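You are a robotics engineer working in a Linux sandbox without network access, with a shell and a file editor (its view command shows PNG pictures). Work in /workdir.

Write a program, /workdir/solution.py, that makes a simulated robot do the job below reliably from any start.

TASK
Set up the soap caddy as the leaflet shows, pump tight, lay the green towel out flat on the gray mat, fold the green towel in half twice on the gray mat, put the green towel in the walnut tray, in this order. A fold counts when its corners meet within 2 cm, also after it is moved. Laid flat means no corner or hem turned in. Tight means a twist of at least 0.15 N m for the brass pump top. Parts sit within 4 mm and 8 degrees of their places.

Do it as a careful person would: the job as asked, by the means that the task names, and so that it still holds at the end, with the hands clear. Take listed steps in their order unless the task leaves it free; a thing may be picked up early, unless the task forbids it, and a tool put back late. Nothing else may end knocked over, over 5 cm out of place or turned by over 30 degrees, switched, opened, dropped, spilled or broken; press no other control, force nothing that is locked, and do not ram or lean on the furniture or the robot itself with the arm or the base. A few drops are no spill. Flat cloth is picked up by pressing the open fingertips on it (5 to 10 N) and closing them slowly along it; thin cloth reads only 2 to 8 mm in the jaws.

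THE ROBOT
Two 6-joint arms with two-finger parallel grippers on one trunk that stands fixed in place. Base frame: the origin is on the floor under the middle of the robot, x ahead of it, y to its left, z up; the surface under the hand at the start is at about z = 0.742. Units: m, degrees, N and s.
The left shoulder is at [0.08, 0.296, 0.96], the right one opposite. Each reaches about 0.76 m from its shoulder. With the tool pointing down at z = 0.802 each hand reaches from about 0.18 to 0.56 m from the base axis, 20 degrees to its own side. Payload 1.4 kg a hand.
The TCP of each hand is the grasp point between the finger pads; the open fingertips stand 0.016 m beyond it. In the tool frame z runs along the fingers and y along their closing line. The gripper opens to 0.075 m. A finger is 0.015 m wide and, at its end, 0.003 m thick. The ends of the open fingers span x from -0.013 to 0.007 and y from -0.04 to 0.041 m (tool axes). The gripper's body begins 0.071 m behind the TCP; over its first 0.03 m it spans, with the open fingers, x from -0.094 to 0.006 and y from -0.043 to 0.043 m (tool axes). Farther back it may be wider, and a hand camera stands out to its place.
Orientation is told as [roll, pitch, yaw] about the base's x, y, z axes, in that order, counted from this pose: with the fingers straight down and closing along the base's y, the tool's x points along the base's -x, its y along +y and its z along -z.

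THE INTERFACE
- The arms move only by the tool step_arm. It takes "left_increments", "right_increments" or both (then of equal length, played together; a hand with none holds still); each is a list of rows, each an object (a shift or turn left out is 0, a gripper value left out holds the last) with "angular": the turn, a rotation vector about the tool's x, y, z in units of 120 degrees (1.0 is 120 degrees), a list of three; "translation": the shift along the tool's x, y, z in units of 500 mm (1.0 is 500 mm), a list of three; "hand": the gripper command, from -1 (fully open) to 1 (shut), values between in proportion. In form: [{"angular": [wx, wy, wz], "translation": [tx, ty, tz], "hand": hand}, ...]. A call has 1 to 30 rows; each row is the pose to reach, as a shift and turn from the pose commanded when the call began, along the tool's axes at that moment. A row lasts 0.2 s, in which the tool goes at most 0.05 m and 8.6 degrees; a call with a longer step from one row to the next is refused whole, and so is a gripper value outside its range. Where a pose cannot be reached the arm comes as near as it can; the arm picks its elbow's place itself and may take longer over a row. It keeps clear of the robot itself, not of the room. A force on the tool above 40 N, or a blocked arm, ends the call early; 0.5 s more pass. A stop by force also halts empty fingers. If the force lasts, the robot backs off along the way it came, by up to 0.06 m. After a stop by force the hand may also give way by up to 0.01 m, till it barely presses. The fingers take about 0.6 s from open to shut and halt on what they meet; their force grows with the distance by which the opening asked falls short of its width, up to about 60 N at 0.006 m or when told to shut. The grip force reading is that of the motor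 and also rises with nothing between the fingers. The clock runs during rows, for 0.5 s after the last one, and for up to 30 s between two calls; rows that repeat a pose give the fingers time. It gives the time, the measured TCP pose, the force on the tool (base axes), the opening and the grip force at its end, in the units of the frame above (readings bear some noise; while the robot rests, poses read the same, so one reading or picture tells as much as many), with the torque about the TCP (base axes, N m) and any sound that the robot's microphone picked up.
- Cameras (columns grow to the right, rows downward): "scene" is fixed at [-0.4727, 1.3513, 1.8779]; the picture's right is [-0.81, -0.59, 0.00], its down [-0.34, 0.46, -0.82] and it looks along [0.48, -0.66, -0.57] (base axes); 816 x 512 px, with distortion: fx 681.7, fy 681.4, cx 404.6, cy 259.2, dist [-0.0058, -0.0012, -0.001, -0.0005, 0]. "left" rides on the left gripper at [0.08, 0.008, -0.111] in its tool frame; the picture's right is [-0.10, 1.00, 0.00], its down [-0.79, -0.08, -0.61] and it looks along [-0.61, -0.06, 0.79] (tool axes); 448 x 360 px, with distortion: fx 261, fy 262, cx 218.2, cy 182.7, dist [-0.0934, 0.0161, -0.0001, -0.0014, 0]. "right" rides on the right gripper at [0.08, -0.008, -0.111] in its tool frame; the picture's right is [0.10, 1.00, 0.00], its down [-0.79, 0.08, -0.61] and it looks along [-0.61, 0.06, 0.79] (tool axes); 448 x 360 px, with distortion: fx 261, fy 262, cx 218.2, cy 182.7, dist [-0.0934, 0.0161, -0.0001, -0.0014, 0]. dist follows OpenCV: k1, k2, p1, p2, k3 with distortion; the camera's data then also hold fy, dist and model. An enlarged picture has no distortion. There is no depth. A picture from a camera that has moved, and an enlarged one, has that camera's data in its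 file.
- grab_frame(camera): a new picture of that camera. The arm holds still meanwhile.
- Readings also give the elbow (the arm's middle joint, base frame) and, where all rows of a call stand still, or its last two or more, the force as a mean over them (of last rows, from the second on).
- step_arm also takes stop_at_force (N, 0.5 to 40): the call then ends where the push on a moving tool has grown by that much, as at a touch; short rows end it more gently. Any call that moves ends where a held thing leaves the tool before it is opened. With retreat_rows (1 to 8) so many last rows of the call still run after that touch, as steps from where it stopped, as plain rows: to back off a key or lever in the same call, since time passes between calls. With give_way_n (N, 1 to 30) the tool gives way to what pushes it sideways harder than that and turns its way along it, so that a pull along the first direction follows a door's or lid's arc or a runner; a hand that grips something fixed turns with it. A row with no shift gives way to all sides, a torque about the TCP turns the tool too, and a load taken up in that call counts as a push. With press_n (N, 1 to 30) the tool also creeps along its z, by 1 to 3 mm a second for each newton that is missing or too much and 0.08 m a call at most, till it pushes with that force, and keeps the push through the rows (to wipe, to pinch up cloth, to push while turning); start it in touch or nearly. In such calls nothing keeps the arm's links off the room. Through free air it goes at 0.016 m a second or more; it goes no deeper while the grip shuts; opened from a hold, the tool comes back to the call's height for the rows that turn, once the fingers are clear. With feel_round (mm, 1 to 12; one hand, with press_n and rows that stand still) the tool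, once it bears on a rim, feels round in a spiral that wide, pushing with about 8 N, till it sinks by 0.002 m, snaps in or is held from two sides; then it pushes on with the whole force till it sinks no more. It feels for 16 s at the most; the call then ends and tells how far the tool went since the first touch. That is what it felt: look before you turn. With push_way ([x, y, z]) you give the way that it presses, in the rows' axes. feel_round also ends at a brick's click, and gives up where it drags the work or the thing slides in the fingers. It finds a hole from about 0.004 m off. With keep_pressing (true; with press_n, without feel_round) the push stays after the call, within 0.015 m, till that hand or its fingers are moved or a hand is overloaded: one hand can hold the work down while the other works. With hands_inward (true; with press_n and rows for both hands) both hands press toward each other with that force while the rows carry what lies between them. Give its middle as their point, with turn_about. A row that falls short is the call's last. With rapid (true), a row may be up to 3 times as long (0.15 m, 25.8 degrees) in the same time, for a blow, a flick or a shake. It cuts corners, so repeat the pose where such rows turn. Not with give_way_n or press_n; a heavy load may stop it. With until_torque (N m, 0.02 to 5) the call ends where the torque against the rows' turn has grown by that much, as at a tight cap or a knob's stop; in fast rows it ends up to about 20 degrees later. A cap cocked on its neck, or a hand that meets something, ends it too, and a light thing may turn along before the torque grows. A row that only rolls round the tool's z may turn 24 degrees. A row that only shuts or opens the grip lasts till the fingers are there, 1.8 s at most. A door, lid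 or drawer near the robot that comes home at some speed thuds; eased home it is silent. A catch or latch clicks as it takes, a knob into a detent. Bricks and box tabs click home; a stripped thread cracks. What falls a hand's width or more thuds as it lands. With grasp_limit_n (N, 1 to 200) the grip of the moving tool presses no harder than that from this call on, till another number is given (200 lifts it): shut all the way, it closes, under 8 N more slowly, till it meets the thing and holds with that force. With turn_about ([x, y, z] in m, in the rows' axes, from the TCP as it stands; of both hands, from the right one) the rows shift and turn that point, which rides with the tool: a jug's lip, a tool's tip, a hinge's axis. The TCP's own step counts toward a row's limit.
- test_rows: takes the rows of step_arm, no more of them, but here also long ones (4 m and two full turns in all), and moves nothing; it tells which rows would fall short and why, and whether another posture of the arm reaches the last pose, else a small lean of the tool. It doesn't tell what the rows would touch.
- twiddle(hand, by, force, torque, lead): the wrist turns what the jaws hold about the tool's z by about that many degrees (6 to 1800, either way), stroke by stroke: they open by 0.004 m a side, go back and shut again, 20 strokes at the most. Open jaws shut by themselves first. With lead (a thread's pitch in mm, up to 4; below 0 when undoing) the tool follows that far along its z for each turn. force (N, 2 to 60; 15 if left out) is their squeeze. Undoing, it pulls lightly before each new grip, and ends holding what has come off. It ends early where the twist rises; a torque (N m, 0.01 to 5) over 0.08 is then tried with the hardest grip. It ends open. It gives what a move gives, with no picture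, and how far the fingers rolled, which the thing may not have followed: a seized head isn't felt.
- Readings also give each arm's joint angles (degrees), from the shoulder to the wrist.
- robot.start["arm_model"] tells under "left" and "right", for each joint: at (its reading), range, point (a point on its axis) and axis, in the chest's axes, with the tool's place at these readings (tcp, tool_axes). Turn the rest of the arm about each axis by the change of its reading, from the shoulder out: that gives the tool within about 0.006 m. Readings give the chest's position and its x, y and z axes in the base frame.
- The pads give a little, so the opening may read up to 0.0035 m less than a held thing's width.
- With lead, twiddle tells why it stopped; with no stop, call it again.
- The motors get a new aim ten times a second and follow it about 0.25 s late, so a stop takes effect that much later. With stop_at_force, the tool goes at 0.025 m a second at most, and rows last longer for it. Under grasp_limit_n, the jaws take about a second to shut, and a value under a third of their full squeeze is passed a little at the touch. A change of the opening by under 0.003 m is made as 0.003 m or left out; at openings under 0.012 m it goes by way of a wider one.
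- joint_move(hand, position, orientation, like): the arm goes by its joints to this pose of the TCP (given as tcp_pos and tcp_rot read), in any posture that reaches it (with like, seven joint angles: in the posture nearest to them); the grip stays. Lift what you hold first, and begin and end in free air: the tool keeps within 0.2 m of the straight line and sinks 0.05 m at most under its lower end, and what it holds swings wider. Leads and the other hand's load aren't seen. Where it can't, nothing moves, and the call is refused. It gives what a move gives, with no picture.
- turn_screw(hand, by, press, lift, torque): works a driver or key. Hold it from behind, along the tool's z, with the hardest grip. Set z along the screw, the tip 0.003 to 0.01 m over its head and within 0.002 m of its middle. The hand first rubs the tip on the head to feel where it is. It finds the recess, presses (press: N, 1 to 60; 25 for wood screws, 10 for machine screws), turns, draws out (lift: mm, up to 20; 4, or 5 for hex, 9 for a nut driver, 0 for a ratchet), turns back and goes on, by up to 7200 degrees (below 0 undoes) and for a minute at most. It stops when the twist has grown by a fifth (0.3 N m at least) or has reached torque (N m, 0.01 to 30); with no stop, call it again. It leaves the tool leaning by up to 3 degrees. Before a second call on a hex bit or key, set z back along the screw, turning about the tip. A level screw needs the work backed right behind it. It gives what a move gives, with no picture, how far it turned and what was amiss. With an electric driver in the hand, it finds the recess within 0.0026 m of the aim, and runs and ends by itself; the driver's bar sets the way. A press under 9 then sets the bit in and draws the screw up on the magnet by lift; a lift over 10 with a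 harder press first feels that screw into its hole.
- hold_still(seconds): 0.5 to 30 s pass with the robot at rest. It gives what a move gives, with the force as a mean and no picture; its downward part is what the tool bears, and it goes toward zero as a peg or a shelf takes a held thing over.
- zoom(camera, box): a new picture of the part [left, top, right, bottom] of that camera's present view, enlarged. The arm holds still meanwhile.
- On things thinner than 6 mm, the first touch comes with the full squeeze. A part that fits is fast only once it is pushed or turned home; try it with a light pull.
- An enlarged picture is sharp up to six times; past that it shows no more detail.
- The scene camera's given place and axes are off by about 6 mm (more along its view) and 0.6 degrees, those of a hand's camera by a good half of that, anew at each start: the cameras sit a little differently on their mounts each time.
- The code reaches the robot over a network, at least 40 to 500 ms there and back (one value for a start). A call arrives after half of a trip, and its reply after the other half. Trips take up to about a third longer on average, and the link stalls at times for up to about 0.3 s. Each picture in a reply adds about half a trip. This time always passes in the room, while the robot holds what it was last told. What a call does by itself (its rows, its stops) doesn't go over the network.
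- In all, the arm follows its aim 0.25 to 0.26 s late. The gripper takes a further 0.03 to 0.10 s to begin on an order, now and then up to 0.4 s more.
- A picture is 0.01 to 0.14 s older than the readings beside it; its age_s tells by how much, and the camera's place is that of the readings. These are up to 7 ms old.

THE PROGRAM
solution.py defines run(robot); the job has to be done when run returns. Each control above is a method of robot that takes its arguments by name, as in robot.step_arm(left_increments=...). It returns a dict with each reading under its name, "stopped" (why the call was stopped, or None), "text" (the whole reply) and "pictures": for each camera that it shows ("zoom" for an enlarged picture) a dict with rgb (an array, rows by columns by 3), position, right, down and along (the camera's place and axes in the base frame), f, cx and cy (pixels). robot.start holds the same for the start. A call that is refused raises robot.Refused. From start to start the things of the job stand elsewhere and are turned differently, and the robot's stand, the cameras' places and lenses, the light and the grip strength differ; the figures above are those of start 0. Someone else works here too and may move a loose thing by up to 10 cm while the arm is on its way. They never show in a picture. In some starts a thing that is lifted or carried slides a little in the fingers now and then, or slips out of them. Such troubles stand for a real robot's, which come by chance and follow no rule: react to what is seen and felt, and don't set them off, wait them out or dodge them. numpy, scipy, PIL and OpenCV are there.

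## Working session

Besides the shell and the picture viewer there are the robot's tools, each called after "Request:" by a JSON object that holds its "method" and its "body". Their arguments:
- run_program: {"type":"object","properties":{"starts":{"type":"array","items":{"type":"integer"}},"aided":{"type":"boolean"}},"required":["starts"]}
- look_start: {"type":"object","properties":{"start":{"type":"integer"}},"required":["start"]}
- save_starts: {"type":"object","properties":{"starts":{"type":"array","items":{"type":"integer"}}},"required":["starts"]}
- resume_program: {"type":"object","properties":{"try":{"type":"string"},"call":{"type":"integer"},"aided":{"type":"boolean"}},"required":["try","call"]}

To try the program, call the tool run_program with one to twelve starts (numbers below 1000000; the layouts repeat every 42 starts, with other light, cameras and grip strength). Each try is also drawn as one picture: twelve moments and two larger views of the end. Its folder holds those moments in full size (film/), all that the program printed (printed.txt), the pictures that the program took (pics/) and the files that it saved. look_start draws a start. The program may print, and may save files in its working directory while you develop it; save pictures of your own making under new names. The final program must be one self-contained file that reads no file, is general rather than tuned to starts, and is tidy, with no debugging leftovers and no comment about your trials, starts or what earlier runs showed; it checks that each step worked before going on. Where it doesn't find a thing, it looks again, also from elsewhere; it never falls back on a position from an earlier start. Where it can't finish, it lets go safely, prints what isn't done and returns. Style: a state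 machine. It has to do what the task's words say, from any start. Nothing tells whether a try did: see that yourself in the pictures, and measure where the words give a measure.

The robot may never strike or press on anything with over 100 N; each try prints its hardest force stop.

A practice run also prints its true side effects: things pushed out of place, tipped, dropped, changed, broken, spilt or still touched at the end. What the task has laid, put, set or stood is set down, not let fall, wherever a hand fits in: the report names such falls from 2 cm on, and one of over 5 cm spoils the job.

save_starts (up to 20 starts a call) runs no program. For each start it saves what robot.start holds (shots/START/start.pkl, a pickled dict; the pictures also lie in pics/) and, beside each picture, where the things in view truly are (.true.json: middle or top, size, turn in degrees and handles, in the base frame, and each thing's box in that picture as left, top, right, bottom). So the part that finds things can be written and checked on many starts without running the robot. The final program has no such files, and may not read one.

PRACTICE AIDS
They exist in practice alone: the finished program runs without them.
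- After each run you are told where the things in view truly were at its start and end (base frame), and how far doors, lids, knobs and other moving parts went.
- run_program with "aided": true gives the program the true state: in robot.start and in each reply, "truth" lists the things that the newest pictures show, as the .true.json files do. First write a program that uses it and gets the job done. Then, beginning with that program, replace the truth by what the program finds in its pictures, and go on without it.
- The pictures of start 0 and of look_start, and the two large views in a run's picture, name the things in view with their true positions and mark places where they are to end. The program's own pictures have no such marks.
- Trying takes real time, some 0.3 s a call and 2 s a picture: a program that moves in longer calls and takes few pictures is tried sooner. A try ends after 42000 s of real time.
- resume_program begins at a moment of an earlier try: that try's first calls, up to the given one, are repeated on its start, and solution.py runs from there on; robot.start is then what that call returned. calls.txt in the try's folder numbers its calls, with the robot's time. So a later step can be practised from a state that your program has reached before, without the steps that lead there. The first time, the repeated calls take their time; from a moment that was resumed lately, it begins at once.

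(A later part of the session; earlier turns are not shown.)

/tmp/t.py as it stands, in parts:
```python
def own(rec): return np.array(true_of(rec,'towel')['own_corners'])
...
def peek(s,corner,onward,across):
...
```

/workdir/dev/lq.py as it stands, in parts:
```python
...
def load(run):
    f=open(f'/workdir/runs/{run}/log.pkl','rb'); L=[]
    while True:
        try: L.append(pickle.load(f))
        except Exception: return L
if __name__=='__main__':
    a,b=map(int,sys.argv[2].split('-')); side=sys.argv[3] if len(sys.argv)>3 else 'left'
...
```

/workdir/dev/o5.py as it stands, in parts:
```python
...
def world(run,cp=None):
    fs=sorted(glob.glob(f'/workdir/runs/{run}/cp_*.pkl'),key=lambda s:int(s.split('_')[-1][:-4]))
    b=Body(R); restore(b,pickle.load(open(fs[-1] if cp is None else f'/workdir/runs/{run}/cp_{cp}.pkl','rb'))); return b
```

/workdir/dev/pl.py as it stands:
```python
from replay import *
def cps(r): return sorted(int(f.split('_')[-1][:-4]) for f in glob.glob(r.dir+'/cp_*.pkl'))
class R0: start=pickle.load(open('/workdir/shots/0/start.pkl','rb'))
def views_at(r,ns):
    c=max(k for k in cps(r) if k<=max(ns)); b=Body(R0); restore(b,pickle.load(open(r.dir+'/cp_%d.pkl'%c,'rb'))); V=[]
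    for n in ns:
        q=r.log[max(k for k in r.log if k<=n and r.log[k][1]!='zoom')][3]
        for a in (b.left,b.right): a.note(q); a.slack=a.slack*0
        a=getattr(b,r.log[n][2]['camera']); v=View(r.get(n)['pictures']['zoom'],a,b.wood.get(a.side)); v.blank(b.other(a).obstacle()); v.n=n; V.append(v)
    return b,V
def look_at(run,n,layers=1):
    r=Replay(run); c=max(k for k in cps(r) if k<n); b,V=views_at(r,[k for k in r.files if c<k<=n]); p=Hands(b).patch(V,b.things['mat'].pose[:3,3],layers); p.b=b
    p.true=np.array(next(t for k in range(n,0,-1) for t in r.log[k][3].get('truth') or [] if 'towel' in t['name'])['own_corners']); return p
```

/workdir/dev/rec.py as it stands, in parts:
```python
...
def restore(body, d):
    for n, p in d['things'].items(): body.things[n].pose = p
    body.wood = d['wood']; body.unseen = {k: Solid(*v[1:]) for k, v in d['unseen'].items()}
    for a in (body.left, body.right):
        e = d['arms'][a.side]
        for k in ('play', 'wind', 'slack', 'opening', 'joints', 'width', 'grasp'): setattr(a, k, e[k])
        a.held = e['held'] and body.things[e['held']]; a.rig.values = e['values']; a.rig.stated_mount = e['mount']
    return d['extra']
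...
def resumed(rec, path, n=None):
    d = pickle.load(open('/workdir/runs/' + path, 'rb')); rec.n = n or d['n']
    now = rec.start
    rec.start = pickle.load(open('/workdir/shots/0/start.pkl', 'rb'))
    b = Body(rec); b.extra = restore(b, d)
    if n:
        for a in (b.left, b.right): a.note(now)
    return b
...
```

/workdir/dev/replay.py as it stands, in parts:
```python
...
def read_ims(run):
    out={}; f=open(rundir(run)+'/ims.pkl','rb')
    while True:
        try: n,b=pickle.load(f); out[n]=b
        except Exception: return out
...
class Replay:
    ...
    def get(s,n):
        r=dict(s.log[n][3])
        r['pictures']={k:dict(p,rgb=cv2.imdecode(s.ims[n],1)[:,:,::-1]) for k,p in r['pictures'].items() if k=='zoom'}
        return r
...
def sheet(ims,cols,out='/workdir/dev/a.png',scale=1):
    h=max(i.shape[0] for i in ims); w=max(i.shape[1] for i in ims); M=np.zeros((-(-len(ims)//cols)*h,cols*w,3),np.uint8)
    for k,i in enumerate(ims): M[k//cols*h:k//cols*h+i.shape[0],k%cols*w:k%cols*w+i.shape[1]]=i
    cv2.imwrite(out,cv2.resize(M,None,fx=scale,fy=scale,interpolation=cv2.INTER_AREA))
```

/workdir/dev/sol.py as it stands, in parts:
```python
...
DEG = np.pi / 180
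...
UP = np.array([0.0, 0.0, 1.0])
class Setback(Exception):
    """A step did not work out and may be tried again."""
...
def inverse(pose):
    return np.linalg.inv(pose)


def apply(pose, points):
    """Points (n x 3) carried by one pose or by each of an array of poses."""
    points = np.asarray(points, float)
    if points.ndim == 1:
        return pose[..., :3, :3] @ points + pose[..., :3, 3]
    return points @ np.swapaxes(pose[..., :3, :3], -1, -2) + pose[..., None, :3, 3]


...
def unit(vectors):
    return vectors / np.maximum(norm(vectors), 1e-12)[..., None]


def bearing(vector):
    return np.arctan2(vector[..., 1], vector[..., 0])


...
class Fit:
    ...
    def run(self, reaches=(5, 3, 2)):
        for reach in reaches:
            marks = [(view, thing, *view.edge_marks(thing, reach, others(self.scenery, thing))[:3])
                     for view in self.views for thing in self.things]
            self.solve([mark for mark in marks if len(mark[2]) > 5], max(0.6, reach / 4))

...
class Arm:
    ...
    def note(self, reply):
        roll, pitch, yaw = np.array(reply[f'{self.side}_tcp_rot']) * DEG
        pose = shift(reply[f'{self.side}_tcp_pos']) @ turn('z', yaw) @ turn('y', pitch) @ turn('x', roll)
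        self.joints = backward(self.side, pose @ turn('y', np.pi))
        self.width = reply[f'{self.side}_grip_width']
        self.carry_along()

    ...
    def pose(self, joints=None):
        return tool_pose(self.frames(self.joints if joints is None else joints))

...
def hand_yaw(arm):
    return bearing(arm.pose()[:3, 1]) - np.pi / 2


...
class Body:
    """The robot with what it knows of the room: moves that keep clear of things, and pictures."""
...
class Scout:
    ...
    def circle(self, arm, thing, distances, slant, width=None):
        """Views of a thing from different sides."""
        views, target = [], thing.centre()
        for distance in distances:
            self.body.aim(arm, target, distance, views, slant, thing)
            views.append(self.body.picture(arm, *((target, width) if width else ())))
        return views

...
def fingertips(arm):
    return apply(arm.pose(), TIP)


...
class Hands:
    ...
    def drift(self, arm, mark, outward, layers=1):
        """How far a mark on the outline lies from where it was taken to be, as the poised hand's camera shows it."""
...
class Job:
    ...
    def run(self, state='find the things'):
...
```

```bash
cd /workdir/dev; cp -r src src_057; cat > seq.sh <<'E'
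for r in ../runs/$1*; do echo $(basename $r) $(grep -o "== \(shake\|open\|put\|fold\)\|look f[0-9] a[0-9.]*\|mis [0-9]*\|edge -\?1\|Setback[^:]*: .*" $r/out.txt | sed 's/== //; s/look f0 a//; s/look //; s/Setback in//; s/seat //; s/edge 1/F/; s/edge -1/B/; s/mis /m/' | tr '\n' ' ' | sed 's/open F/O/g; s/shake/S/g' | cut -c1-${2:-700}); done
E
sh seq.sh 057; for r in ../runs/057*; do grep -ho "beyond[^=-]*\(-[0-9][^=-]*\)*\|!! .*look f[12].*\|!! .*tray a.*" $r/out.txt | tr '\n' ' ' | sed "s/^/$(basename $r) /; s/  */ /g; s/\] beyond/]\n   beyond/g; s/!! [0-9]* tray/\n   tray/g" | cut -c1-300; echo; done
```

```text
057_start11 0.27 m122 S 0.54 m89 O 0.92 m17 B 0.86 m31 F 0.92 m19 B 0.83 m24 "lay the towel flat": the jaws missed the towel 0.90 m23 B 0.86 m24 F 0.93 m16 B 0.86 m24 F 0.94 m16 S 0.49 m91 O 0.84 m38 F 0.87 m33 B 0.83 m37 F 0.89 m22 B 0.88 m24 F 0.93 m16 B
057_start2 0.29 m112 S 0.42 m85 O 0.85 m42 F 0.94 m32 B 0.85 m26 F 0.97 m11 fold f1 a1.04 m8 fold f2 a1.12 m10 put m10
057_start21 0.27 m125 S 0.56 m92 O 0.94 m24 F "lay the towel flat": the towel slipped or caught on something 0.97 m13 fold f1 a1.03 m5 fold f2 a1.03 m9 put m11
057_start45 0.31 m116 S 0.52 m106 O 0.96 m14 fold f1 a1.02 m9 fold f2 a1.02 m12 S "S the towel out": the jaws missed the towel 0.28 m116 S 0.54 m80 O 0.97 m10 fold f1 a1.02 m8 fold f2 a1.01 m14 S 0.55 m93 O 0.94 m18 F 0.96 m14 F 0.97 m13 fold f1 a1.03 m12 S 0.55 m84 O 0.96 m10 fold f1 a1.02 m4 fold
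057_start48 0.26 m123 S 0.56 m82 O 0.97 m17 F 0.99 m8 fold f1 a1.03 m8 fold f2 a1.00 m8 put m10
057_start50 "the soap": the soap slipped out of the jaws 0.26 m131 S 0.52 m87 O 0.98 m11 fold f1 a1.04 m11 fold f2 a1.07 m8 put m16 f2 a1.00 m9 put m12 f2 a0.99 m10 put m18 f2 a0.89 m16 S 0.56 m83 O 0.96 m12 F 0.96 m13 fold f1 a1.06 m8 fold f2 a1.03 m9 put m9
057_start51 0.28 m116 S 0.57 m66 O 0.97 m12 fold f1 a1.04 m6 fold f2 a1.05 m9 put m10
057_start52 0.31 m112 S 0.56 m83 O 0.96 m19 F 0.98 m10 fold f1 a1.03 m6 fold f2 a1.08 m12 put m9
057_start54 "the candle": the candle slipped out of the jaws 0.27 m125 S 0.56 m88 O 0.98 m9 fold f1 a1.03 m6 fold f2 a1.00 m8 put m7
057_start61 0.28 m126 S 0.64 m100 O 0.97 m12 fold f1 a1.04 m7 fold f2 a1.03 m13 S "S the towel out": the jaws missed the towel 0.29 m114 S "S the towel out": the jaws missed the towel 0.29 m115 S 0.34 m87 S 0.54 m75 O 0.98 m17 F 0.99 m15 fold f1 a1.07 m7 fold f2 a1.03 m10 put m7
057_start64 0.33 m114 S "S the towel out": the towel slipped or caught on something 0.33 m121 S "S the towel out": the towel hangs in a lump 0.19 m144 S 0.51 m86 O 0.88 m39 F 0.89 m42 B 0.92 m27 F 0.98 m11 fold f1 a1.05 m8 fold f2 a1.09 m8 put m8
057_start79 "the dish": the dish slipped out of the jaws 0.26 m123 S 0.50 m87 O 0.97 m13 fold f1 a1.01 m6 fold f2 a1.05 m10 put m10

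057_start2 beyond [6. 0.]
   beyond [4. 2.] !! 581 look f1 a1.04 [367. 136.] mis 8 over -9 c0 [[2, -8], [-1, -4]]
   beyond [12.6 13.8] !! 607 look f2 a1.12 [196. 146.] mis 10 over -45 c0 out [-12. -9. 17. 5.] far [-8. -6. 6. 7.] spread 32 
   tray a1.04 [189. 147.] mis 10 over -5 at [ 0. -14.] out [-14. -8. 16. 6.] far [-9. -9. 7. 10.] spread 33 

057_start21 beyond [6.2 3.2]
   beyond [5.5 1.5] !! 519 look f1 a1.03 [363. 136.] mis 5 over 1 c0 [[1, 1], [3, 2]]
   beyond [ 5.2 13.5] !! 545 look f2 a1.03 [186. 144.] mis 9 over -14 c45 out [ -0. -0. 13. -12.] far [ 0. 1. 3. -4.] spread 26 
   tray a0.97 [186. 135.] mis 11 over -13 at [0. 8.] out [ -2. -2. 14. -11.] far [ 1. 1. -0. -1.] spread 25 

057_start45 beyond [5.4 3.4]
   beyond [5.8 5.2] !! 476 look f1 a1.02 [368. 137.] mis 9 over 10 c0 [[1, -9], [0, -5]]
   beyond [ 3.3 14.2] !! 502 look f2 a1.02 [183. 144.] mis 12 over -1 c0 out [-8. -3. 12. 0.] far [-1. -1. 0. 2.] spread 20 beyond [4. 4.]
   beyond [2. 4.] !! 601 look f1 a1.02 [369. 138.] mis 8 over -2 c0 [[1, -9], [-2, -4]]
   beyond [ 2.1 18.1] !! 627 look f2 a1.01 [186. 140.] mis 14 over -5 c0 out [-8. -5. 14. -2.] far [ 2. 1. -0. -2.] spread 22 beyond [3.9 2.1]
   beyond [2. 2.] !! 759 look f1 a1.03 [374. 138.] mis 12 over -4 c0 [[3, -5], [-3, -1]]
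   beyond [4.4 0.9]
   beyond [5. 5.1] !! 880 look f1 a1.02 [362. 135.] mis 4 over -6 c0 [[3, -9], [-1, -4]]
   beyond [11.4 15.1] 

057_start48 beyond [ 2. 10.1]
   beyond [12.3 4. ] !! 540 look f1 a1.03 [368. 137.] mis 8 over -21 c0 [[-2, 8], [12, 18]]
   beyond [ 2.1 12.8] !! 566 look f2 a1.00 [186. 136.] mis 8 over -51 c0 out [-9. -1. 6. 4.] far [ 5. 3. 0. -8.] spread 18 
   tray a0.92 [175. 132.] mis 10 over -15 at [-5. -1.] out [-4. -1. 5. 0.] far [ 5. 2. -0. -8.] spread 13 

057_start50 beyond [4. 4.6]
   beyond [2.6 4. ] !! 539 look f1 a1.04 [373. 138.] mis 11 over -4 c0 [[0, 4], [3, 10]]
   beyond [14.3 13.6] !! 569 look f2 a1.07 [187. 144.] mis 8 over 5 c0 out [-5. -1. 9. -4.] far [-6. -5. 6. 5.] spread 18 
   tray a0.94 [185. 138.] mis 16 over -11 at [ 1. 11.] out [-4. -2. 9. -3.] far [-8. -6. 6. 8.] spread 19 !! 611 look f2 a1.00 [185. 142.] mis 9 over 265 c0 out [-4. -2. 9. -3.] far [-8. -6. 6. 8.] spread 19 
   tray a0.94 [178. 145.] mis 12 over -9 at [ 4. -6.] out [-7. -4. 8. 2.] far [-7. -6. 6. 8.] spread 20 !! 652 look f2 a0.99 [180. 141.] mis 10 over 282 c0 out [-7. -4. 8. 2.] far [-7. -6. 6. 8.] spread 20 
   tray a0.94 [175. 157.] mis 18 over -1 at [ 14. -27.] out [-6. -3. 9. 1.] far [-7. -6. 6. 7.] spread 20 !! 693 look f2 a0.89 [173. 137.] mis 16 over 303 c20 out [-6. -3. 9. 1.] far [-7. -6. 6. 7.] spread 20 beyond [4.1 8.2]
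   beyond [2.1 2.7] !! 804 look f1 a1.06 [370. 141.] mis 8 over 0 c0 [[0, 4], [0, 7]]
   beyond [ 7.6 14.4] !! 830 look f2 a1.03 [189. 141.] mis 9 over -13 c3 out [-6. -1. 9. -3.] far [ 2. 1. -3. 0.] spread 16 
   tray a0.95 [183. 138.] mis 9 over -9 at [ 1. -10.] out [-2. -1. 8. -5.] far [ 2. 1. -5. 2.] spread 14 

057_start51 beyond [4. 0.]
   beyond [2. 4.] !! 534 look f1 a1.04 [365. 137.] mis 6 over -9 c0 [[2, -8], [-1, -2]]
   beyond [ 2.9 19.7] !! 564 look f2 a1.05 [190. 142.] mis 9 over -9 c0 out [-6. -5. 13. -1.] far [ 0. 0. -1. 0.] spread 19 
   tray a0.98 [186. 142.] mis 10 over -12 at [ -4. -11.] out [-1. -0. 9. -8.] far [-2. -2. -0. 4.] spread 17 

057_start52 beyond [6.1 0. ]
   beyond [2. 2.6] !! 498 look f1 a1.03 [367. 137.] mis 6 over -9 c0 [[3, -8], [-1, -5]]
   beyond [12.3 15.9] !! 524 look f2 a1.08 [194. 144.] mis 12 over -4 c0 out [-10. -5. 13. 1.] far [-6. -7. 6. 7.] spread 26 
   tray a1.02 [189. 144.] mis 9 over -1 at [ -2. -12.] out [ 15. -3. -16. 4.] far [ 8. -6. -16. 14.] spread 39 

057_start54 beyond [5.3 5.5]
   beyond [9. 1.9] !! 694 look f1 a1.03 [365. 137.] mis 6 over -21 c0 [[-4, 5], [9, 13]]
   beyond [ 3.8 12.6] !! 720 look f2 a1.00 [184. 138.] mis 8 over -51 c0 out [-7. -1. 9. -0.] far [ 6. 2. -0. -9.] spread 17 
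   tray a0.94 [180. 136.] mis 7 over -15 at [2. 1.] out [-5. -2. 7. 0.] far [ 5. 1. -1. -5.] spread 13 

057_start61 beyond [5.9 2.1]
   beyond [1.9 1.9] !! 494 look f1 a1.04 [368. 137.] mis 7 over 1 c0 [[3, -8], [-3, -4]]
   beyond [ 7.7 14.1] !! 520 look f2 a1.03 [190. 144.] mis 13 over -3 c0 out [-8. -4. 12. -0.] far [-2. -2. 2. 3.] spread 20 beyond [8. 2.]
   beyond [2. 4.] !! 862 look f1 a1.07 [367. 140.] mis 7 over -3 c0 [[4, -4], [2, -4]]
   beyond [ 5.8 15.8] !! 888 look f2 a1.03 [188. 145.] mis 10 over -7 c0 out [-9. -6. 14. 0.] far [-3. -0. 2. 1.] spread 23 
   tray a1.01 [192. 134.] mis 7 over -13 at [ 4. -4.] out [-15. 16. -8. 7.] far [ 0. 3. -3. -0.] spread 31 

057_start64 beyond [5.3 5.6]
   beyond [8.9 2.6] !! 696 look f1 a1.05 [367. 141.] mis 8 over -7 c0 [[-2, 7], [6, 13]]
   beyond [ 6.8 11.4] !! 722 look f2 a1.09 [189. 145.] mis 8 over -55 c0 out [-10. -3. 12. 0.] far [-2. -4. 4. 2.] spread 23 
   tray a0.96 [184. 140.] mis 8 over -11 at [-1. 12.] out [-9. -4. 12. 1.] far [-3. -4. 4. 3.] spread 22 

057_start79 beyond [6. 4.2]
   beyond [4.4 3.9] !! 608 look f1 a1.01 [362. 135.] mis 6 over -6 c0 [[1, 4], [-3, 9]]
   beyond [19.9 22.3] !! 638 look f2 a1.05 [187. 142.] mis 10 over 1 c0 out [-10. -6. 16. 1.] far [-0. -0. -1. 2.] spread 26 
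   tray a0.94 [183. 138.] mis 10 over -9 at [ 9. 12.] out [-8. -7. 13. 1.] far [-1. -0. -2. 3.] spread 21 
```

```bash
cd /workdir/dev; export OMP_NUM_THREADS=1; cat > pk.py <<'E'
from replay import *
def peeks(pat):
    out=[]
    for d in sorted(glob.glob(f'/workdir/runs/{pat}*')):
        if not os.path.exists(d+'/peek.pkl'): continue
        f=open(d+'/peek.pkl','rb'); ims=read_ims(d.split('/')[-1])
        while True:
            try: n,cam,foc,mid,corner,on,ac,own=pickle.load(f)
            except EOFError: break
            out.append(SimpleNamespace(run=d.split('/')[-1],n=n,cam=cam,f=foc,mid=mid,corner=corner,on=on,ac=ac,own=own,bgr=cv2.imdecode(ims[n],1)))
    return out
def proj(p,P): l=apply(inverse(p.cam),P); return p.mid+p.f*l[...,:2]/l[...,2:]
if __name__=='__main__':
    P=peeks(sys.argv[1]); a,b=map(int,sys.argv[2].split('-')); ims=[]
    for p in P[a:b]:
        im=np.clip(p.bgr*1.5,0,255).astype(np.uint8); r=unit(p.cam[:3,3]-p.corner)
        for u,c in zip(proj(p,p.own[np.argsort(p.own[:,2])]),((0,0,255),(0,255,255),(255,255,0),(255,0,255))): cv2.circle(im,tuple(u.round().astype(int).tolist()),3,c,-1)
        cv2.putText(im,'%s %d az%.0f sl%.0f'%(p.run[9:],p.n,np.arctan2(r@p.ac,r@p.on)/DEG,np.arccos(r[2])/DEG),(3,18),0,.6,(0,0,255),2); ims.append(im)
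    print(len(P)); sheet(ims,6,scale=.62)
E
python pk.py 057 0-24
```

```text
45
```

View /workdir/dev/a.png

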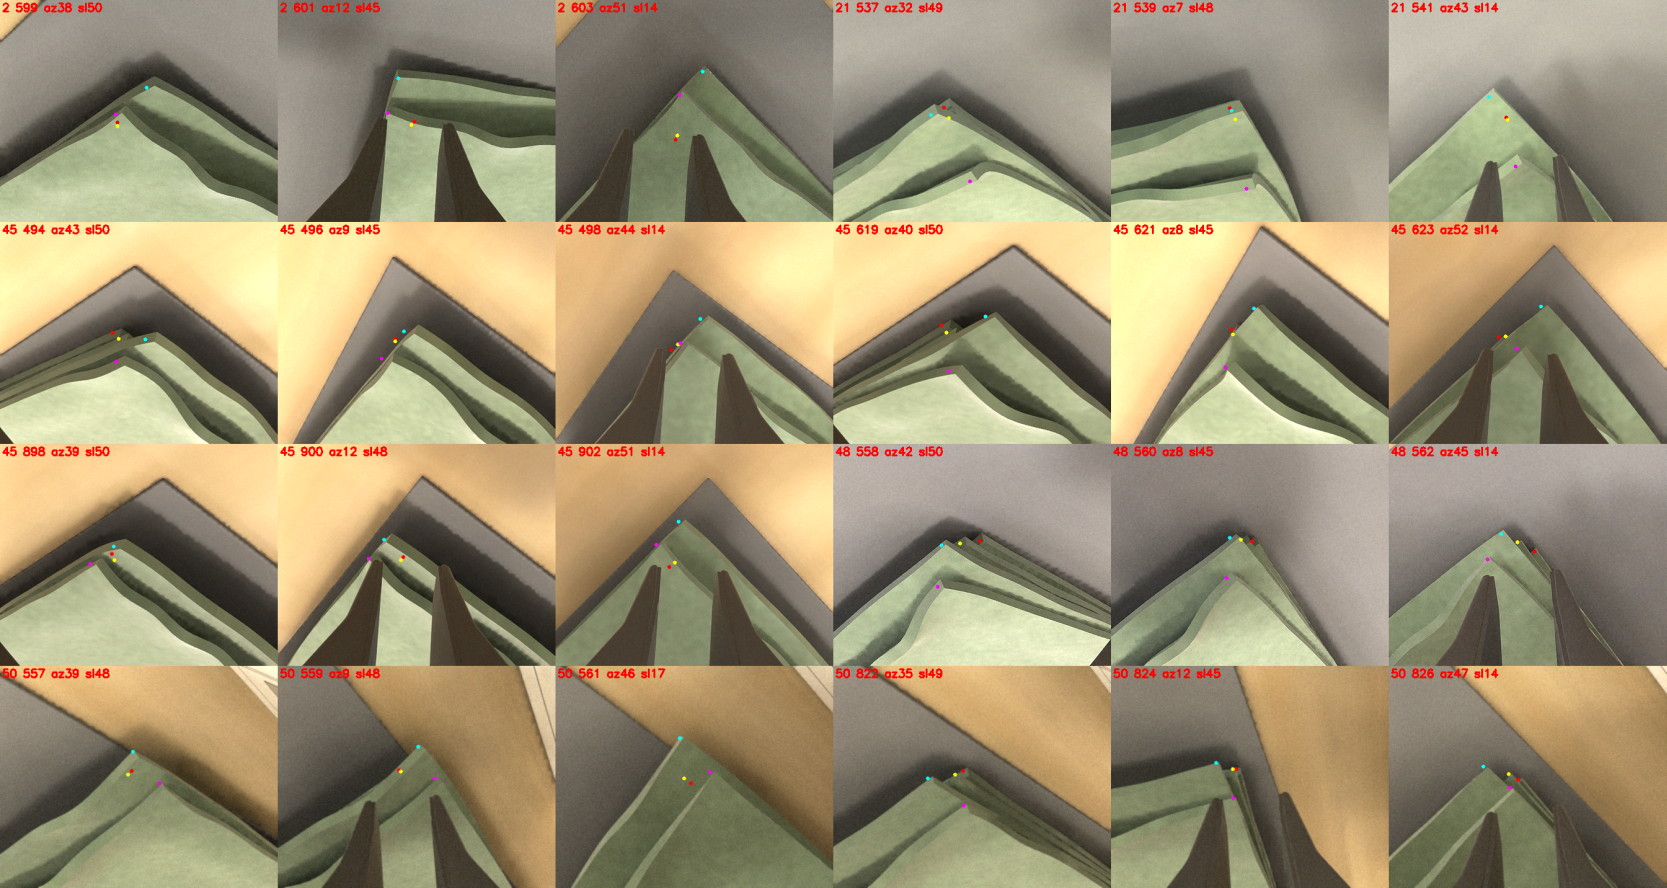

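```bash
cd /workdir/dev; export OMP_NUM_THREADS=1; awk '/== fold the towel/{buf=""} {buf=buf"\n"$0} /look f2/{print buf; exit}' ../runs/057_start2/out.txt | grep -v "^   \[" | sed 's/course //g; s/  */ /g' | cut -c1-260; cat f2.py | head -40; for r in ../runs/05[237]*; do awk -v r=$(basename $r) '/== put the towel/{on=1} on&&/pinched right/{printf "%s %s", r, $3} /look f2/{sp=$NF} on&&/tray a/{print "", sp, $NF; on=0}' $r/out.txt; done | tr '\n' ';'
```

```text
== fold the towel call 581 t=1000 cpu=77
poise left [435.3 205.9 742. ] 0.0 [ 0. -0.]
 drift left [-6.9 4. 0. ]
 far [-3. 2.7] pinched left 0.0092 [-1.3 -5.5 2.8]
-- 588 pinched 62.9 [[81,183,17],[90,-167,20],[92,-164,4],[75,188,10]] 0.48
 left [ 0. 10.] far [ 1.2 10.4]-- 590 near [[91,-5,93],[87,-120,20],[89,-117,4],[78,8,86]] 0.28
 left [ 0. 10.] left [ 0. 10.]-- 592 over [[96,-84,55],[89,-120,16],[89,-117,4],[82,-70,48]] 0.25
 beyond [12.6 13.8]-- 599 peek az 38 sl 50 [[103,-146,11],[91,-120,8],[89,-117,3],[104,-134,18]] 0.29
-- 601 peek az 12 sl 46 [[103,-146,11],[91,-120,8],[89,-117,3],[104,-134,18]] 0.29
-- 603 peek az 51 sl 14 [[103,-146,11],[91,-120,8],[89,-117,3],[104,-134,18]] 0.29
== look at the towel call 603 t=1045 cpu=78
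!! 607 look f2 a1.12 [196. 146.] mis 10 over -45 c0 out [-12. -9. 17. 5.] far [-8. -6. 6. 7.] spread 32
# per second fold: truth of corners (bottom->top pairs) and of the hand through the moves
from pl import *
import re
mm=lambda v:','.join(str(int(round(x*1e3))) for x in v)
def T(r,k): return np.array(next(t for j in range(k,0,-1) for t in r.log[j][3].get('truth') or [] if 'towel' in t['name'])['own_corners'])
for run in sys.argv[1:]:
    r=Replay(run); txt=open(r.dir+'/out.txt').read(); b=Body(R0); restore(b,pickle.load(open(r.dir+'/cp_%d.pkl'%cps(r)[-1],'rb')))
    for m in re.finditer(r'call (\d+) .*\npoise (\w+) .*?\] (\S+) \[(.*)\]\n drift.*\n.*pinched \w+ (\S+) .*\n-- (\d+) pinched.*\n.* end (\S+) \[(.*?)\]\n.*-- (\d+) over(?:.*\n){1,3}?!! (\d+) look f2.*(out.*)',txt):
        s,n,o,e=int(m[1]),int(m[6]),int(m[9]),int(m[10]); arm=getattr(b,m[2]); c=T(r,s); mov=np.argsort(-arm.way*c[:,1])[:2]; fix=[i for i in range(4) if i not in mov]
        al=unit((c[mov].mean(0)-c[fix].mean(0))*[1,1,0]); ax=np.array([np.cross(al,UP)*arm.way,al,UP]); L=lambda p:mm(ax@p)
        def tip(k): arm.note(r.log[k][3]); return fingertips(arm),round(hand_yaw(arm)/DEG),round(np.arcsin(arm.pose()[2,0])/DEG)
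        t0,t1=tip(n),tip(o)
        print(run[1:].replace('_start','/'),m[2][0],'w%.0f'%(float(m[5])*1e3),'ax%.0f'%(bearing(ax[0])/DEG),'pinch',L(t0[0]-c[mov].mean(0)),t0[1:],'draw',m[7][:5],'moved',L(T(r,o)[fix].mean(0)-c[fix].mean(0))[:-2],'over',L(t1[0]-T(r,o)[fix].mean(0)),t1[1:],'held',L(T(r,o)[mov].mean(0)-t1[0]),'end',L(T(r,e)[mov].mean(0)-T(r,e)[fix].mean(0)))
052_start1 0.013 12 13;052_start15 0.013 15 13;052_start15 0.0126 13 16;052_start18 0.0122 17 13;052_start30 0.0133 17 18;052_start37 0.0119 23 20;052_start4 0.0116 10 13;052_start5 0.0129 16 14;052_start6 0.0133 43 54;052_start7 0.0109 16 16;053_start11 0.0112 14 15;053_start12 0.0111 33 30;053_start12 0.009 30 32;053_start14 0.0126 21 24;053_start22 0.0129 16 12;053_start25 0.0112 20 21;053_start32 0.0106 20 17;053_start39 0.0116 11 14;057_start2 0.011 32 33;057_start21 0.0129 26 25;057_start48 0.0117 18 13;057_start50 0.0129 18 19;057_start50 0.0133 19 20;057_start50 0.0147 20 20;057_start50 0.0126 16 14;057_start51 0.0124 19 17;057_start52 0.0106 26 39;057_start54 0.0128 17 13;057_start61 0.0095 23 31;057_start64 0.0139 23 22;057_start79 0.0133 26 21;
```

```bash
cd /workdir/dev; export OMP_NUM_THREADS=1; cat > f3.py <<'E'
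from replay import *
import re
class R0: start=pickle.load(open('/workdir/shots/0/start.pkl','rb'))
mm=lambda v:','.join('%3d'%int(round(x*1e3)) for x in v)
def G(r,k): return next(t for j in range(k,0,-1) for t in r.log[j][3].get('truth') or [] if 'towel' in t['name'])
def T(r,k): return np.array(G(r,k)['own_corners'])
def body_of(r):
    b=Body(R0); restore(b,pickle.load(open(max(glob.glob(r.dir+'/cp_*.pkl'),key=lambda s:int(s.split('_')[-1][:-4])),'rb'))); return b
if __name__=='__main__':
  for d in [d for a in sys.argv[1:] for d in sorted(glob.glob('/workdir/runs/%s*'%a))]:
    run=d.split('/')[-1]; r=Replay(run); txt=re.sub(r'   \[\d+\].*\n','',open(r.dir+'/out.txt').read()); b=body_of(r)
    for m in re.finditer(r'call (\d+) .*\npoise (\w+) .*?\] (\S+) \[(.*)\]\n drift.*\n.*pinched \w+ (\S+) .*\n-- (\d+) pinched (\S+).*\n.*-- (\d+) near.*\n.*-- (\d+) over(?:.*\n){1,7}?.*(?:!!|call) (\d+)',txt):
        s,n,ne,o,e=int(m[1]),int(m[6]),int(m[8]),int(m[9]),int(m[10]); arm=getattr(b,m[2]); c=T(r,s); mov=np.argsort(-arm.way*c[:,1])[:2]; fix=[i for i in range(4) if i not in mov]
        al=unit((c[mov].mean(0)-c[fix].mean(0))*[1,1,0]); ax=np.array([np.cross(al,UP)*arm.way,-al,UP]); L=lambda p:mm(ax@p); L2=lambda p:mm(ax[:2]@p)
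        def tip(k): arm.note(r.log[k][3]); return fingertips(arm),round((hand_yaw(arm)-bearing(ax[0]))/DEG),round(np.arcsin(-arm.pose()[2,0])/DEG)
        t0,t1,t2=tip(n),tip(o),tip(o+1)
        print(run[1:].replace('_start','/').ljust(5),m[2][0],'w%.0f'%(float(m[5])*1e3),'ax%2.0f'%(bearing(ax[0])/DEG),'pin',L2(t0[0]-c[mov].mean(0)),m[7],t0[1:],'mv',L2(T(r,o)[fix].mean(0)-c[fix].mean(0)),'over',L(t1[0]-T(r,o)[fix].mean(0)),t1[1:],'op',L2(t2[0]-t1[0]),'held',L(T(r,o)[mov].mean(0)-t1[0]),'end',L2(T(r,e)[mov].mean(0)-T(r,e)[fix].mean(0)))
E
python f3.py 057
```

```text
Traceback (most recent call last):
  File "/workdir/dev/f3.py", line 16, in <module>
    t0,t1,t2=tip(n),tip(o),tip(o+1)
                           ~~~^^^^^
  File "/workdir/dev/f3.py", line 15, in tip
    def tip(k): arm.note(r.log[k][3]); return fingertips(arm),round((hand_yaw(arm)-bearing(ax[0]))/DEG),round(np.arcsin(-arm.pose()[2,0])/DEG)
                ~~~~~~~~^^^^^^^^^^^^^
  File "/workdir/dev/sol.py", line 983, in note
    roll, pitch, yaw = np.array(reply[f'{self.side}_tcp_rot']) * DEG
                                ~~~~~^^^^^^^^^^^^^^^^^^^^^^^^
KeyError: 'left_tcp_rot'
```

```bash
cd /workdir/dev; export OMP_NUM_THREADS=1; sed -i 's/tip(o+1)/tip(o+2)/' f3.py; python f3.py 057; cat > ov.py <<'E'
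from replay import *
import re
ims=[]
for d in [d for a in sys.argv[2:] for d in sorted(glob.glob('/workdir/runs/%s*'%a))]:
    run=d.split('/')[-1]; I=read_ims(run); txt=re.sub(r'   \[\d+\].*\n','',open(d+'/out.txt').read())
    for m in re.finditer(r'near.*\n.*-- (\d+) over',txt):
        for k in map(int,sys.argv[1].split(',')):
            im=cv2.imdecode(I[int(m[1])+k],1); h,w=im.shape[:2]
            if k==1: im=im[h//4:-h//8,w//5:-w//5]
            im=cv2.resize(im,(330,270)); cv2.putText(im,run[9:]+' %d'%(int(m[1])+k),(3,18),0,.6,(0,0,255),2); ims.append(im)
sheet(ims,5)
E
python ov.py 1 057
```

```text
57/2  l w9 ax 0 pin -68, 20 62.9 (1, -1) mv  -2,-61 over -57,-20, 24 (0, 10) op   0,  0 held  57,-22, 17 end  13, 22
57/21 r w8 ax-6 pin -55, 15 61.5 (0, 0) mv  10,-94 over -56,-32, 28 (0, 20) op  -2, -2 held  38,-16, 26 end  -1,  1
57/45 l w8 ax-5 pin -57, 13 62.6 (0, 0) mv   0,-14 over -60,-24, 20 (0, 11) op  -2, -1 held  40,-35, 14 end   2, 12
57/45 l w8 ax-0 pin -56, 15 62.1 (-2, 0) mv   1,-16 over -65,-29, 25 (-2, 10) op  -1,  0 held  47,-15, 22 end  -2, 13
57/45 l w9 ax-1 pin -61, 17 58.1 (-1, 0) mv  -3,-17 over -57,-27, 23 (-1, 21) op   0,  0 held  48,-28, 29 end  13, 10
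57/48 r w7 ax 2 pin -51,  9 61.6 (1, 0) mv   1,-34 over -66,-35, 29 (1, 20) op   0,  0 held  43, -8, 25 end  -8, 10
57/50 r w9 ax-1 pin -58, 10 56.7 (-1, 0) mv   5,-100 over -55,-32, 27 (0, 20) op   2,  2 held  44,-21, 23 end  11,  5
57/50 r w10 ax-4 pin -60, 13 65.3 (1, 0) mv  -5,-93 over -65,-36, 25 (1, 10) op   0,  1 held  53,-23, 18 end  -3,  6
57/51 l w11 ax 1 pin -63, 15 69.5 (0, -1) mv  -9,-47 over -62,-36, 22 (0, 10) op   1,  1 held  54,-20, 19 end  -1, 11
57/52 l w9 ax 0 pin -59, 15 58.9 (0, 0) mv   0,-19 over -57,-27, 26 (0, 21) op   0,  0 held  50,-20, 30 end  13, 14
57/54 r w8 ax 2 pin -51, 11 61.5 (1, 0) mv  10,-91 over -65,-33, 26 (1, 20) op  -2, -1 held  32,-11, 33 end  -9,  9
57/61 l w7 ax-2 pin -63, 15 57.3 (0, -1) mv   0,-21 over -60,-25, 22 (0, 0) op   0,  0 held  59,-23,  9 end   5, 12
57/61 l w9 ax-2 pin -61, 16 60.3 (-1, 0) mv  -2,-18 over -63,-28, 25 (-1, 0) op   1,  2 held  58,-21,  5 end   3, 14
57/64 r w9 ax 3 pin -50, 13 62.6 (1, -1) mv   2,-57 over -58,-28, 25 (1, 20) op   1,  0 held  34,-27, 28 end   6, 12
57/79 r w8 ax 0 pin -67,  6 61.8 (0, 0) mv   3,-57 over -63,-32, 27 (0, 10) op   2,  2 held  47,-22, 17 end   1, 17
```

View /workdir/dev/a.png

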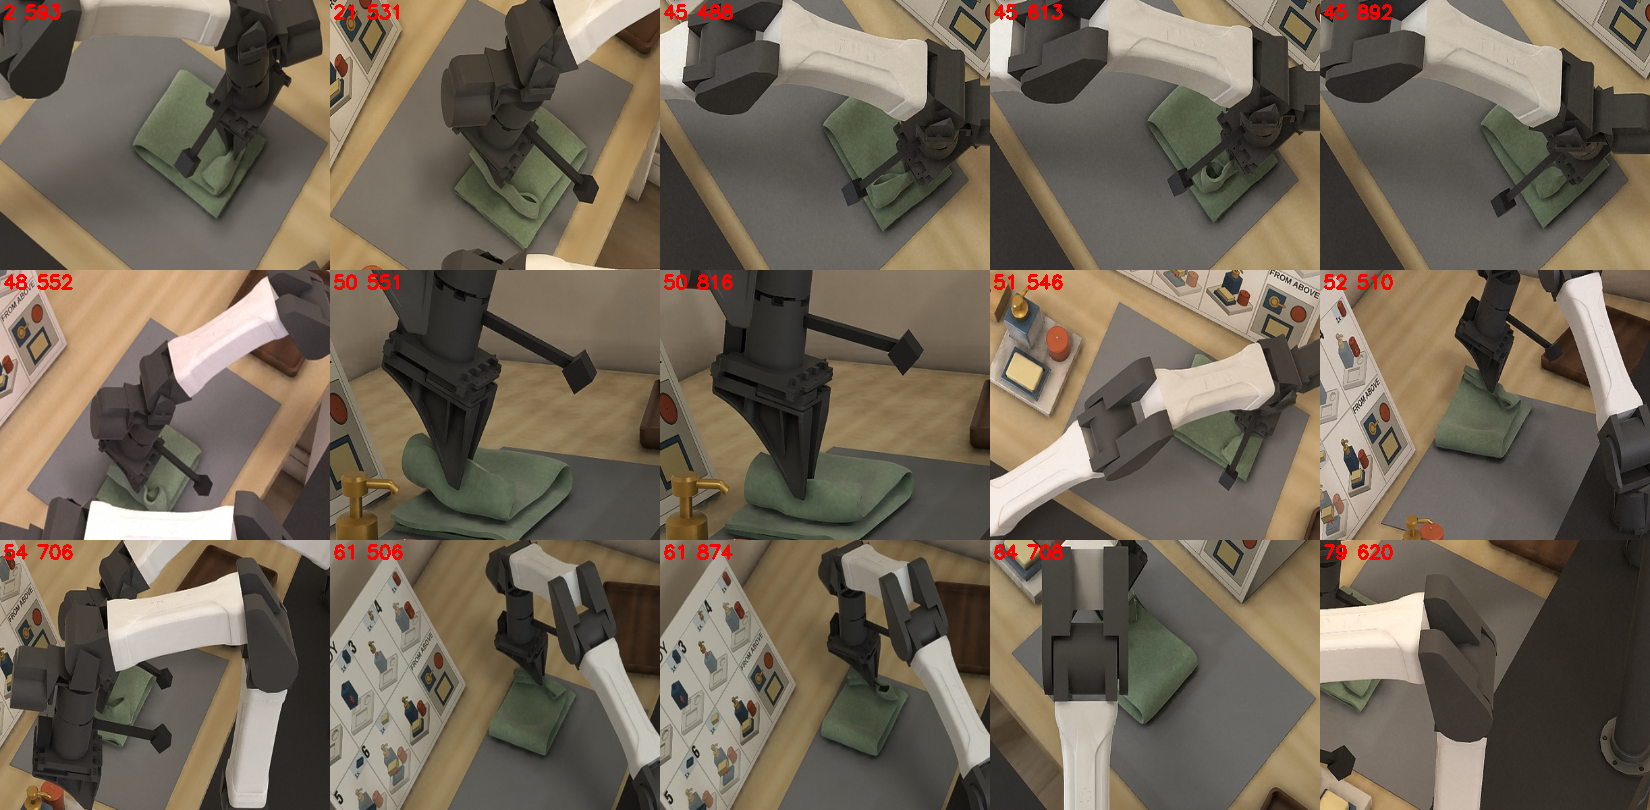

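```bash
cd /workdir/dev; export OMP_NUM_THREADS=1; cat pp.py; grep -v "^   \[" ../runs/057_start11/out.txt | awk '/== lay the towel/{n++} n==2' | sed 's/course //g; s/  */ /g' | cut -c1-220; python - <<'E'
from f3 import *
for s in (11,2,48,54):
    b=body_of(Replay('057_start%d'%s))
    for a in (b.left,b.right): print(s,(a.rig.values*1e3).round().astype(int).tolist())
E
```

```text
# pp.py cols scale run[:from[-to]] ... : the patch of every look, labelled
import sys,re,cv2,numpy as np,glob
ims=[]
for a in sys.argv[3:]:
    run,*k=a.split(':'); lo,hi=(list(map(int,k[0].split('-')))+[9999])[:2] if k else (0,9999); d='/workdir/runs/'+run; way=''
    for l in open(d+'/out.txt'):
        if m:=re.search(r'== (shake|open|lay|fold|put)',l): way=m[1][:2]
        if (m:=re.search(r'-- \d+ edge (\S+)',l)) and way=='la': way='F' if m[1]=='1' else 'B'
        if (m:=re.search(r'!! (\d+) (look f\d|tray) a([\d.]+).*? mis (\d+) over (\S+) (c\d+)?',l)) and lo<=int(m[1])<=hi:
            f=max(g for g in glob.glob(d+'/patch_*.png') if int(g[-8:-4])<=int(m[1])); im=cv2.imread(f)
            cv2.putText(im,'%s %s %s/%s %s'%(run.split('start')[1],way,m[3],m[4],m[6] or ''),(40,12),0,.45,(0,0,200),1); ims.append(im)
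c=int(sys.argv[1]); ims+=[ims[0]*0]*(-len(ims)%c); s=float(sys.argv[2])
cv2.imwrite('a.png',cv2.resize(np.vstack([np.hstack(ims[i:i+c]) for i in range(0,len(ims),c)]),None,fx=s,fy=s,interpolation=cv2.INTER_AREA))
== lay the towel flat call 520 t=808 cpu=66
poise left [538.1 232.2 742. ] 0.3 [ 0. -10.]
 drift left [11.3 6. 0. ]
poise right [534. -78.2 742. ] 1.2 [ 10. -25.]
 drift right [ 1. -6.5 0. ]
 pinched left 0.0038 [ 13.1 -10.8 4.4]
 pinched right 0.0042 [27.7 19.6 4.2]
-- 528 edge 1 [[-105,-189,3],[-112,168,4],[133,142,9],[139,-163,7]] 0.88
 left [ 0. 20.] right [ 0. 40.] left [ 0. 20.] right [ 0. 30.] left [ 0. 20.] right [ 0. 30.] span 287 left [ 0. 20.] right [ 0. 30.]-- 532 hang 0.272 [[-203,-180,61],[-188,168,39],[-126,142,257],[-119,-152,258]] 0.26
 left [ 0. 10.] right [15. 40.]== look at the towel call 537 t=847 cpu=66
[[-103,-198,3],[-132,157,6],[120,158,6],[139,-178,3]] 0.95
!! 545 look f0 a0.92 [348. 262.] mis 19 over -2 c0 0.95
11 [-1, 6, -6, -1, 3, -30, 2, -3, 3, 2, -2, 1, 0, -2, 2, -2, 1, -5, -1, 1, 0, -2, 1, 0, 3, -6, -4, 2]
11 [-5, 13, 11, -83, 9, 32, -5, 6, -1, 1, -1, -2, 1, -15, 6, 0, -15, -2, -7, 0, 0, -10, 2, -1, -5, -8, -4, 2]
2 [5, 6, -4, 129, 28, -25, 4, -4, 5, 3, -2, 0, 0, 26, -3, -6, 14, -10, 7, 1, 0, -1, 0, -1, 3, -2, 1, 5]
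2 [6, 4, -1, 5, 32, -47, 4, -1, 3, -3, -2, -1, 0, 2, -2, -7, 1, -16, 9, 1, 0, -4, 2, -3, 4, -6, -2, -1]
48 [-1, 8, -1, -16, -21, 15, 3, -1, 4, 3, -1, -1, -1, -4, -3, 0, 0, -13, -1, 1, 0, 0, -2, 0, 7, -6, -3, -1]
48 [4, 10, -1, 9, 23, -30, 3, 1, 5, -1, -2, 0, -1, 6, 1, -5, -1, -16, 5, 3, 0, -5, -1, -1, -3, -4, -3, -5]
54 [-1, 10, 0, -8, -25, -60, 4, -1, 4, 2, -1, 0, 0, -1, -1, -1, 2, -16, -1, 1, 0, -1, -3, -3, 3, -3, 3, 0]
54 [6, 14, -2, -9, 36, 67, 3, 0, 4, -2, -1, 0, 0, 1, -2, -4, 5, -19, 8, 1, 0, -4, -3, -3, 1, -3, -6, -5]
```

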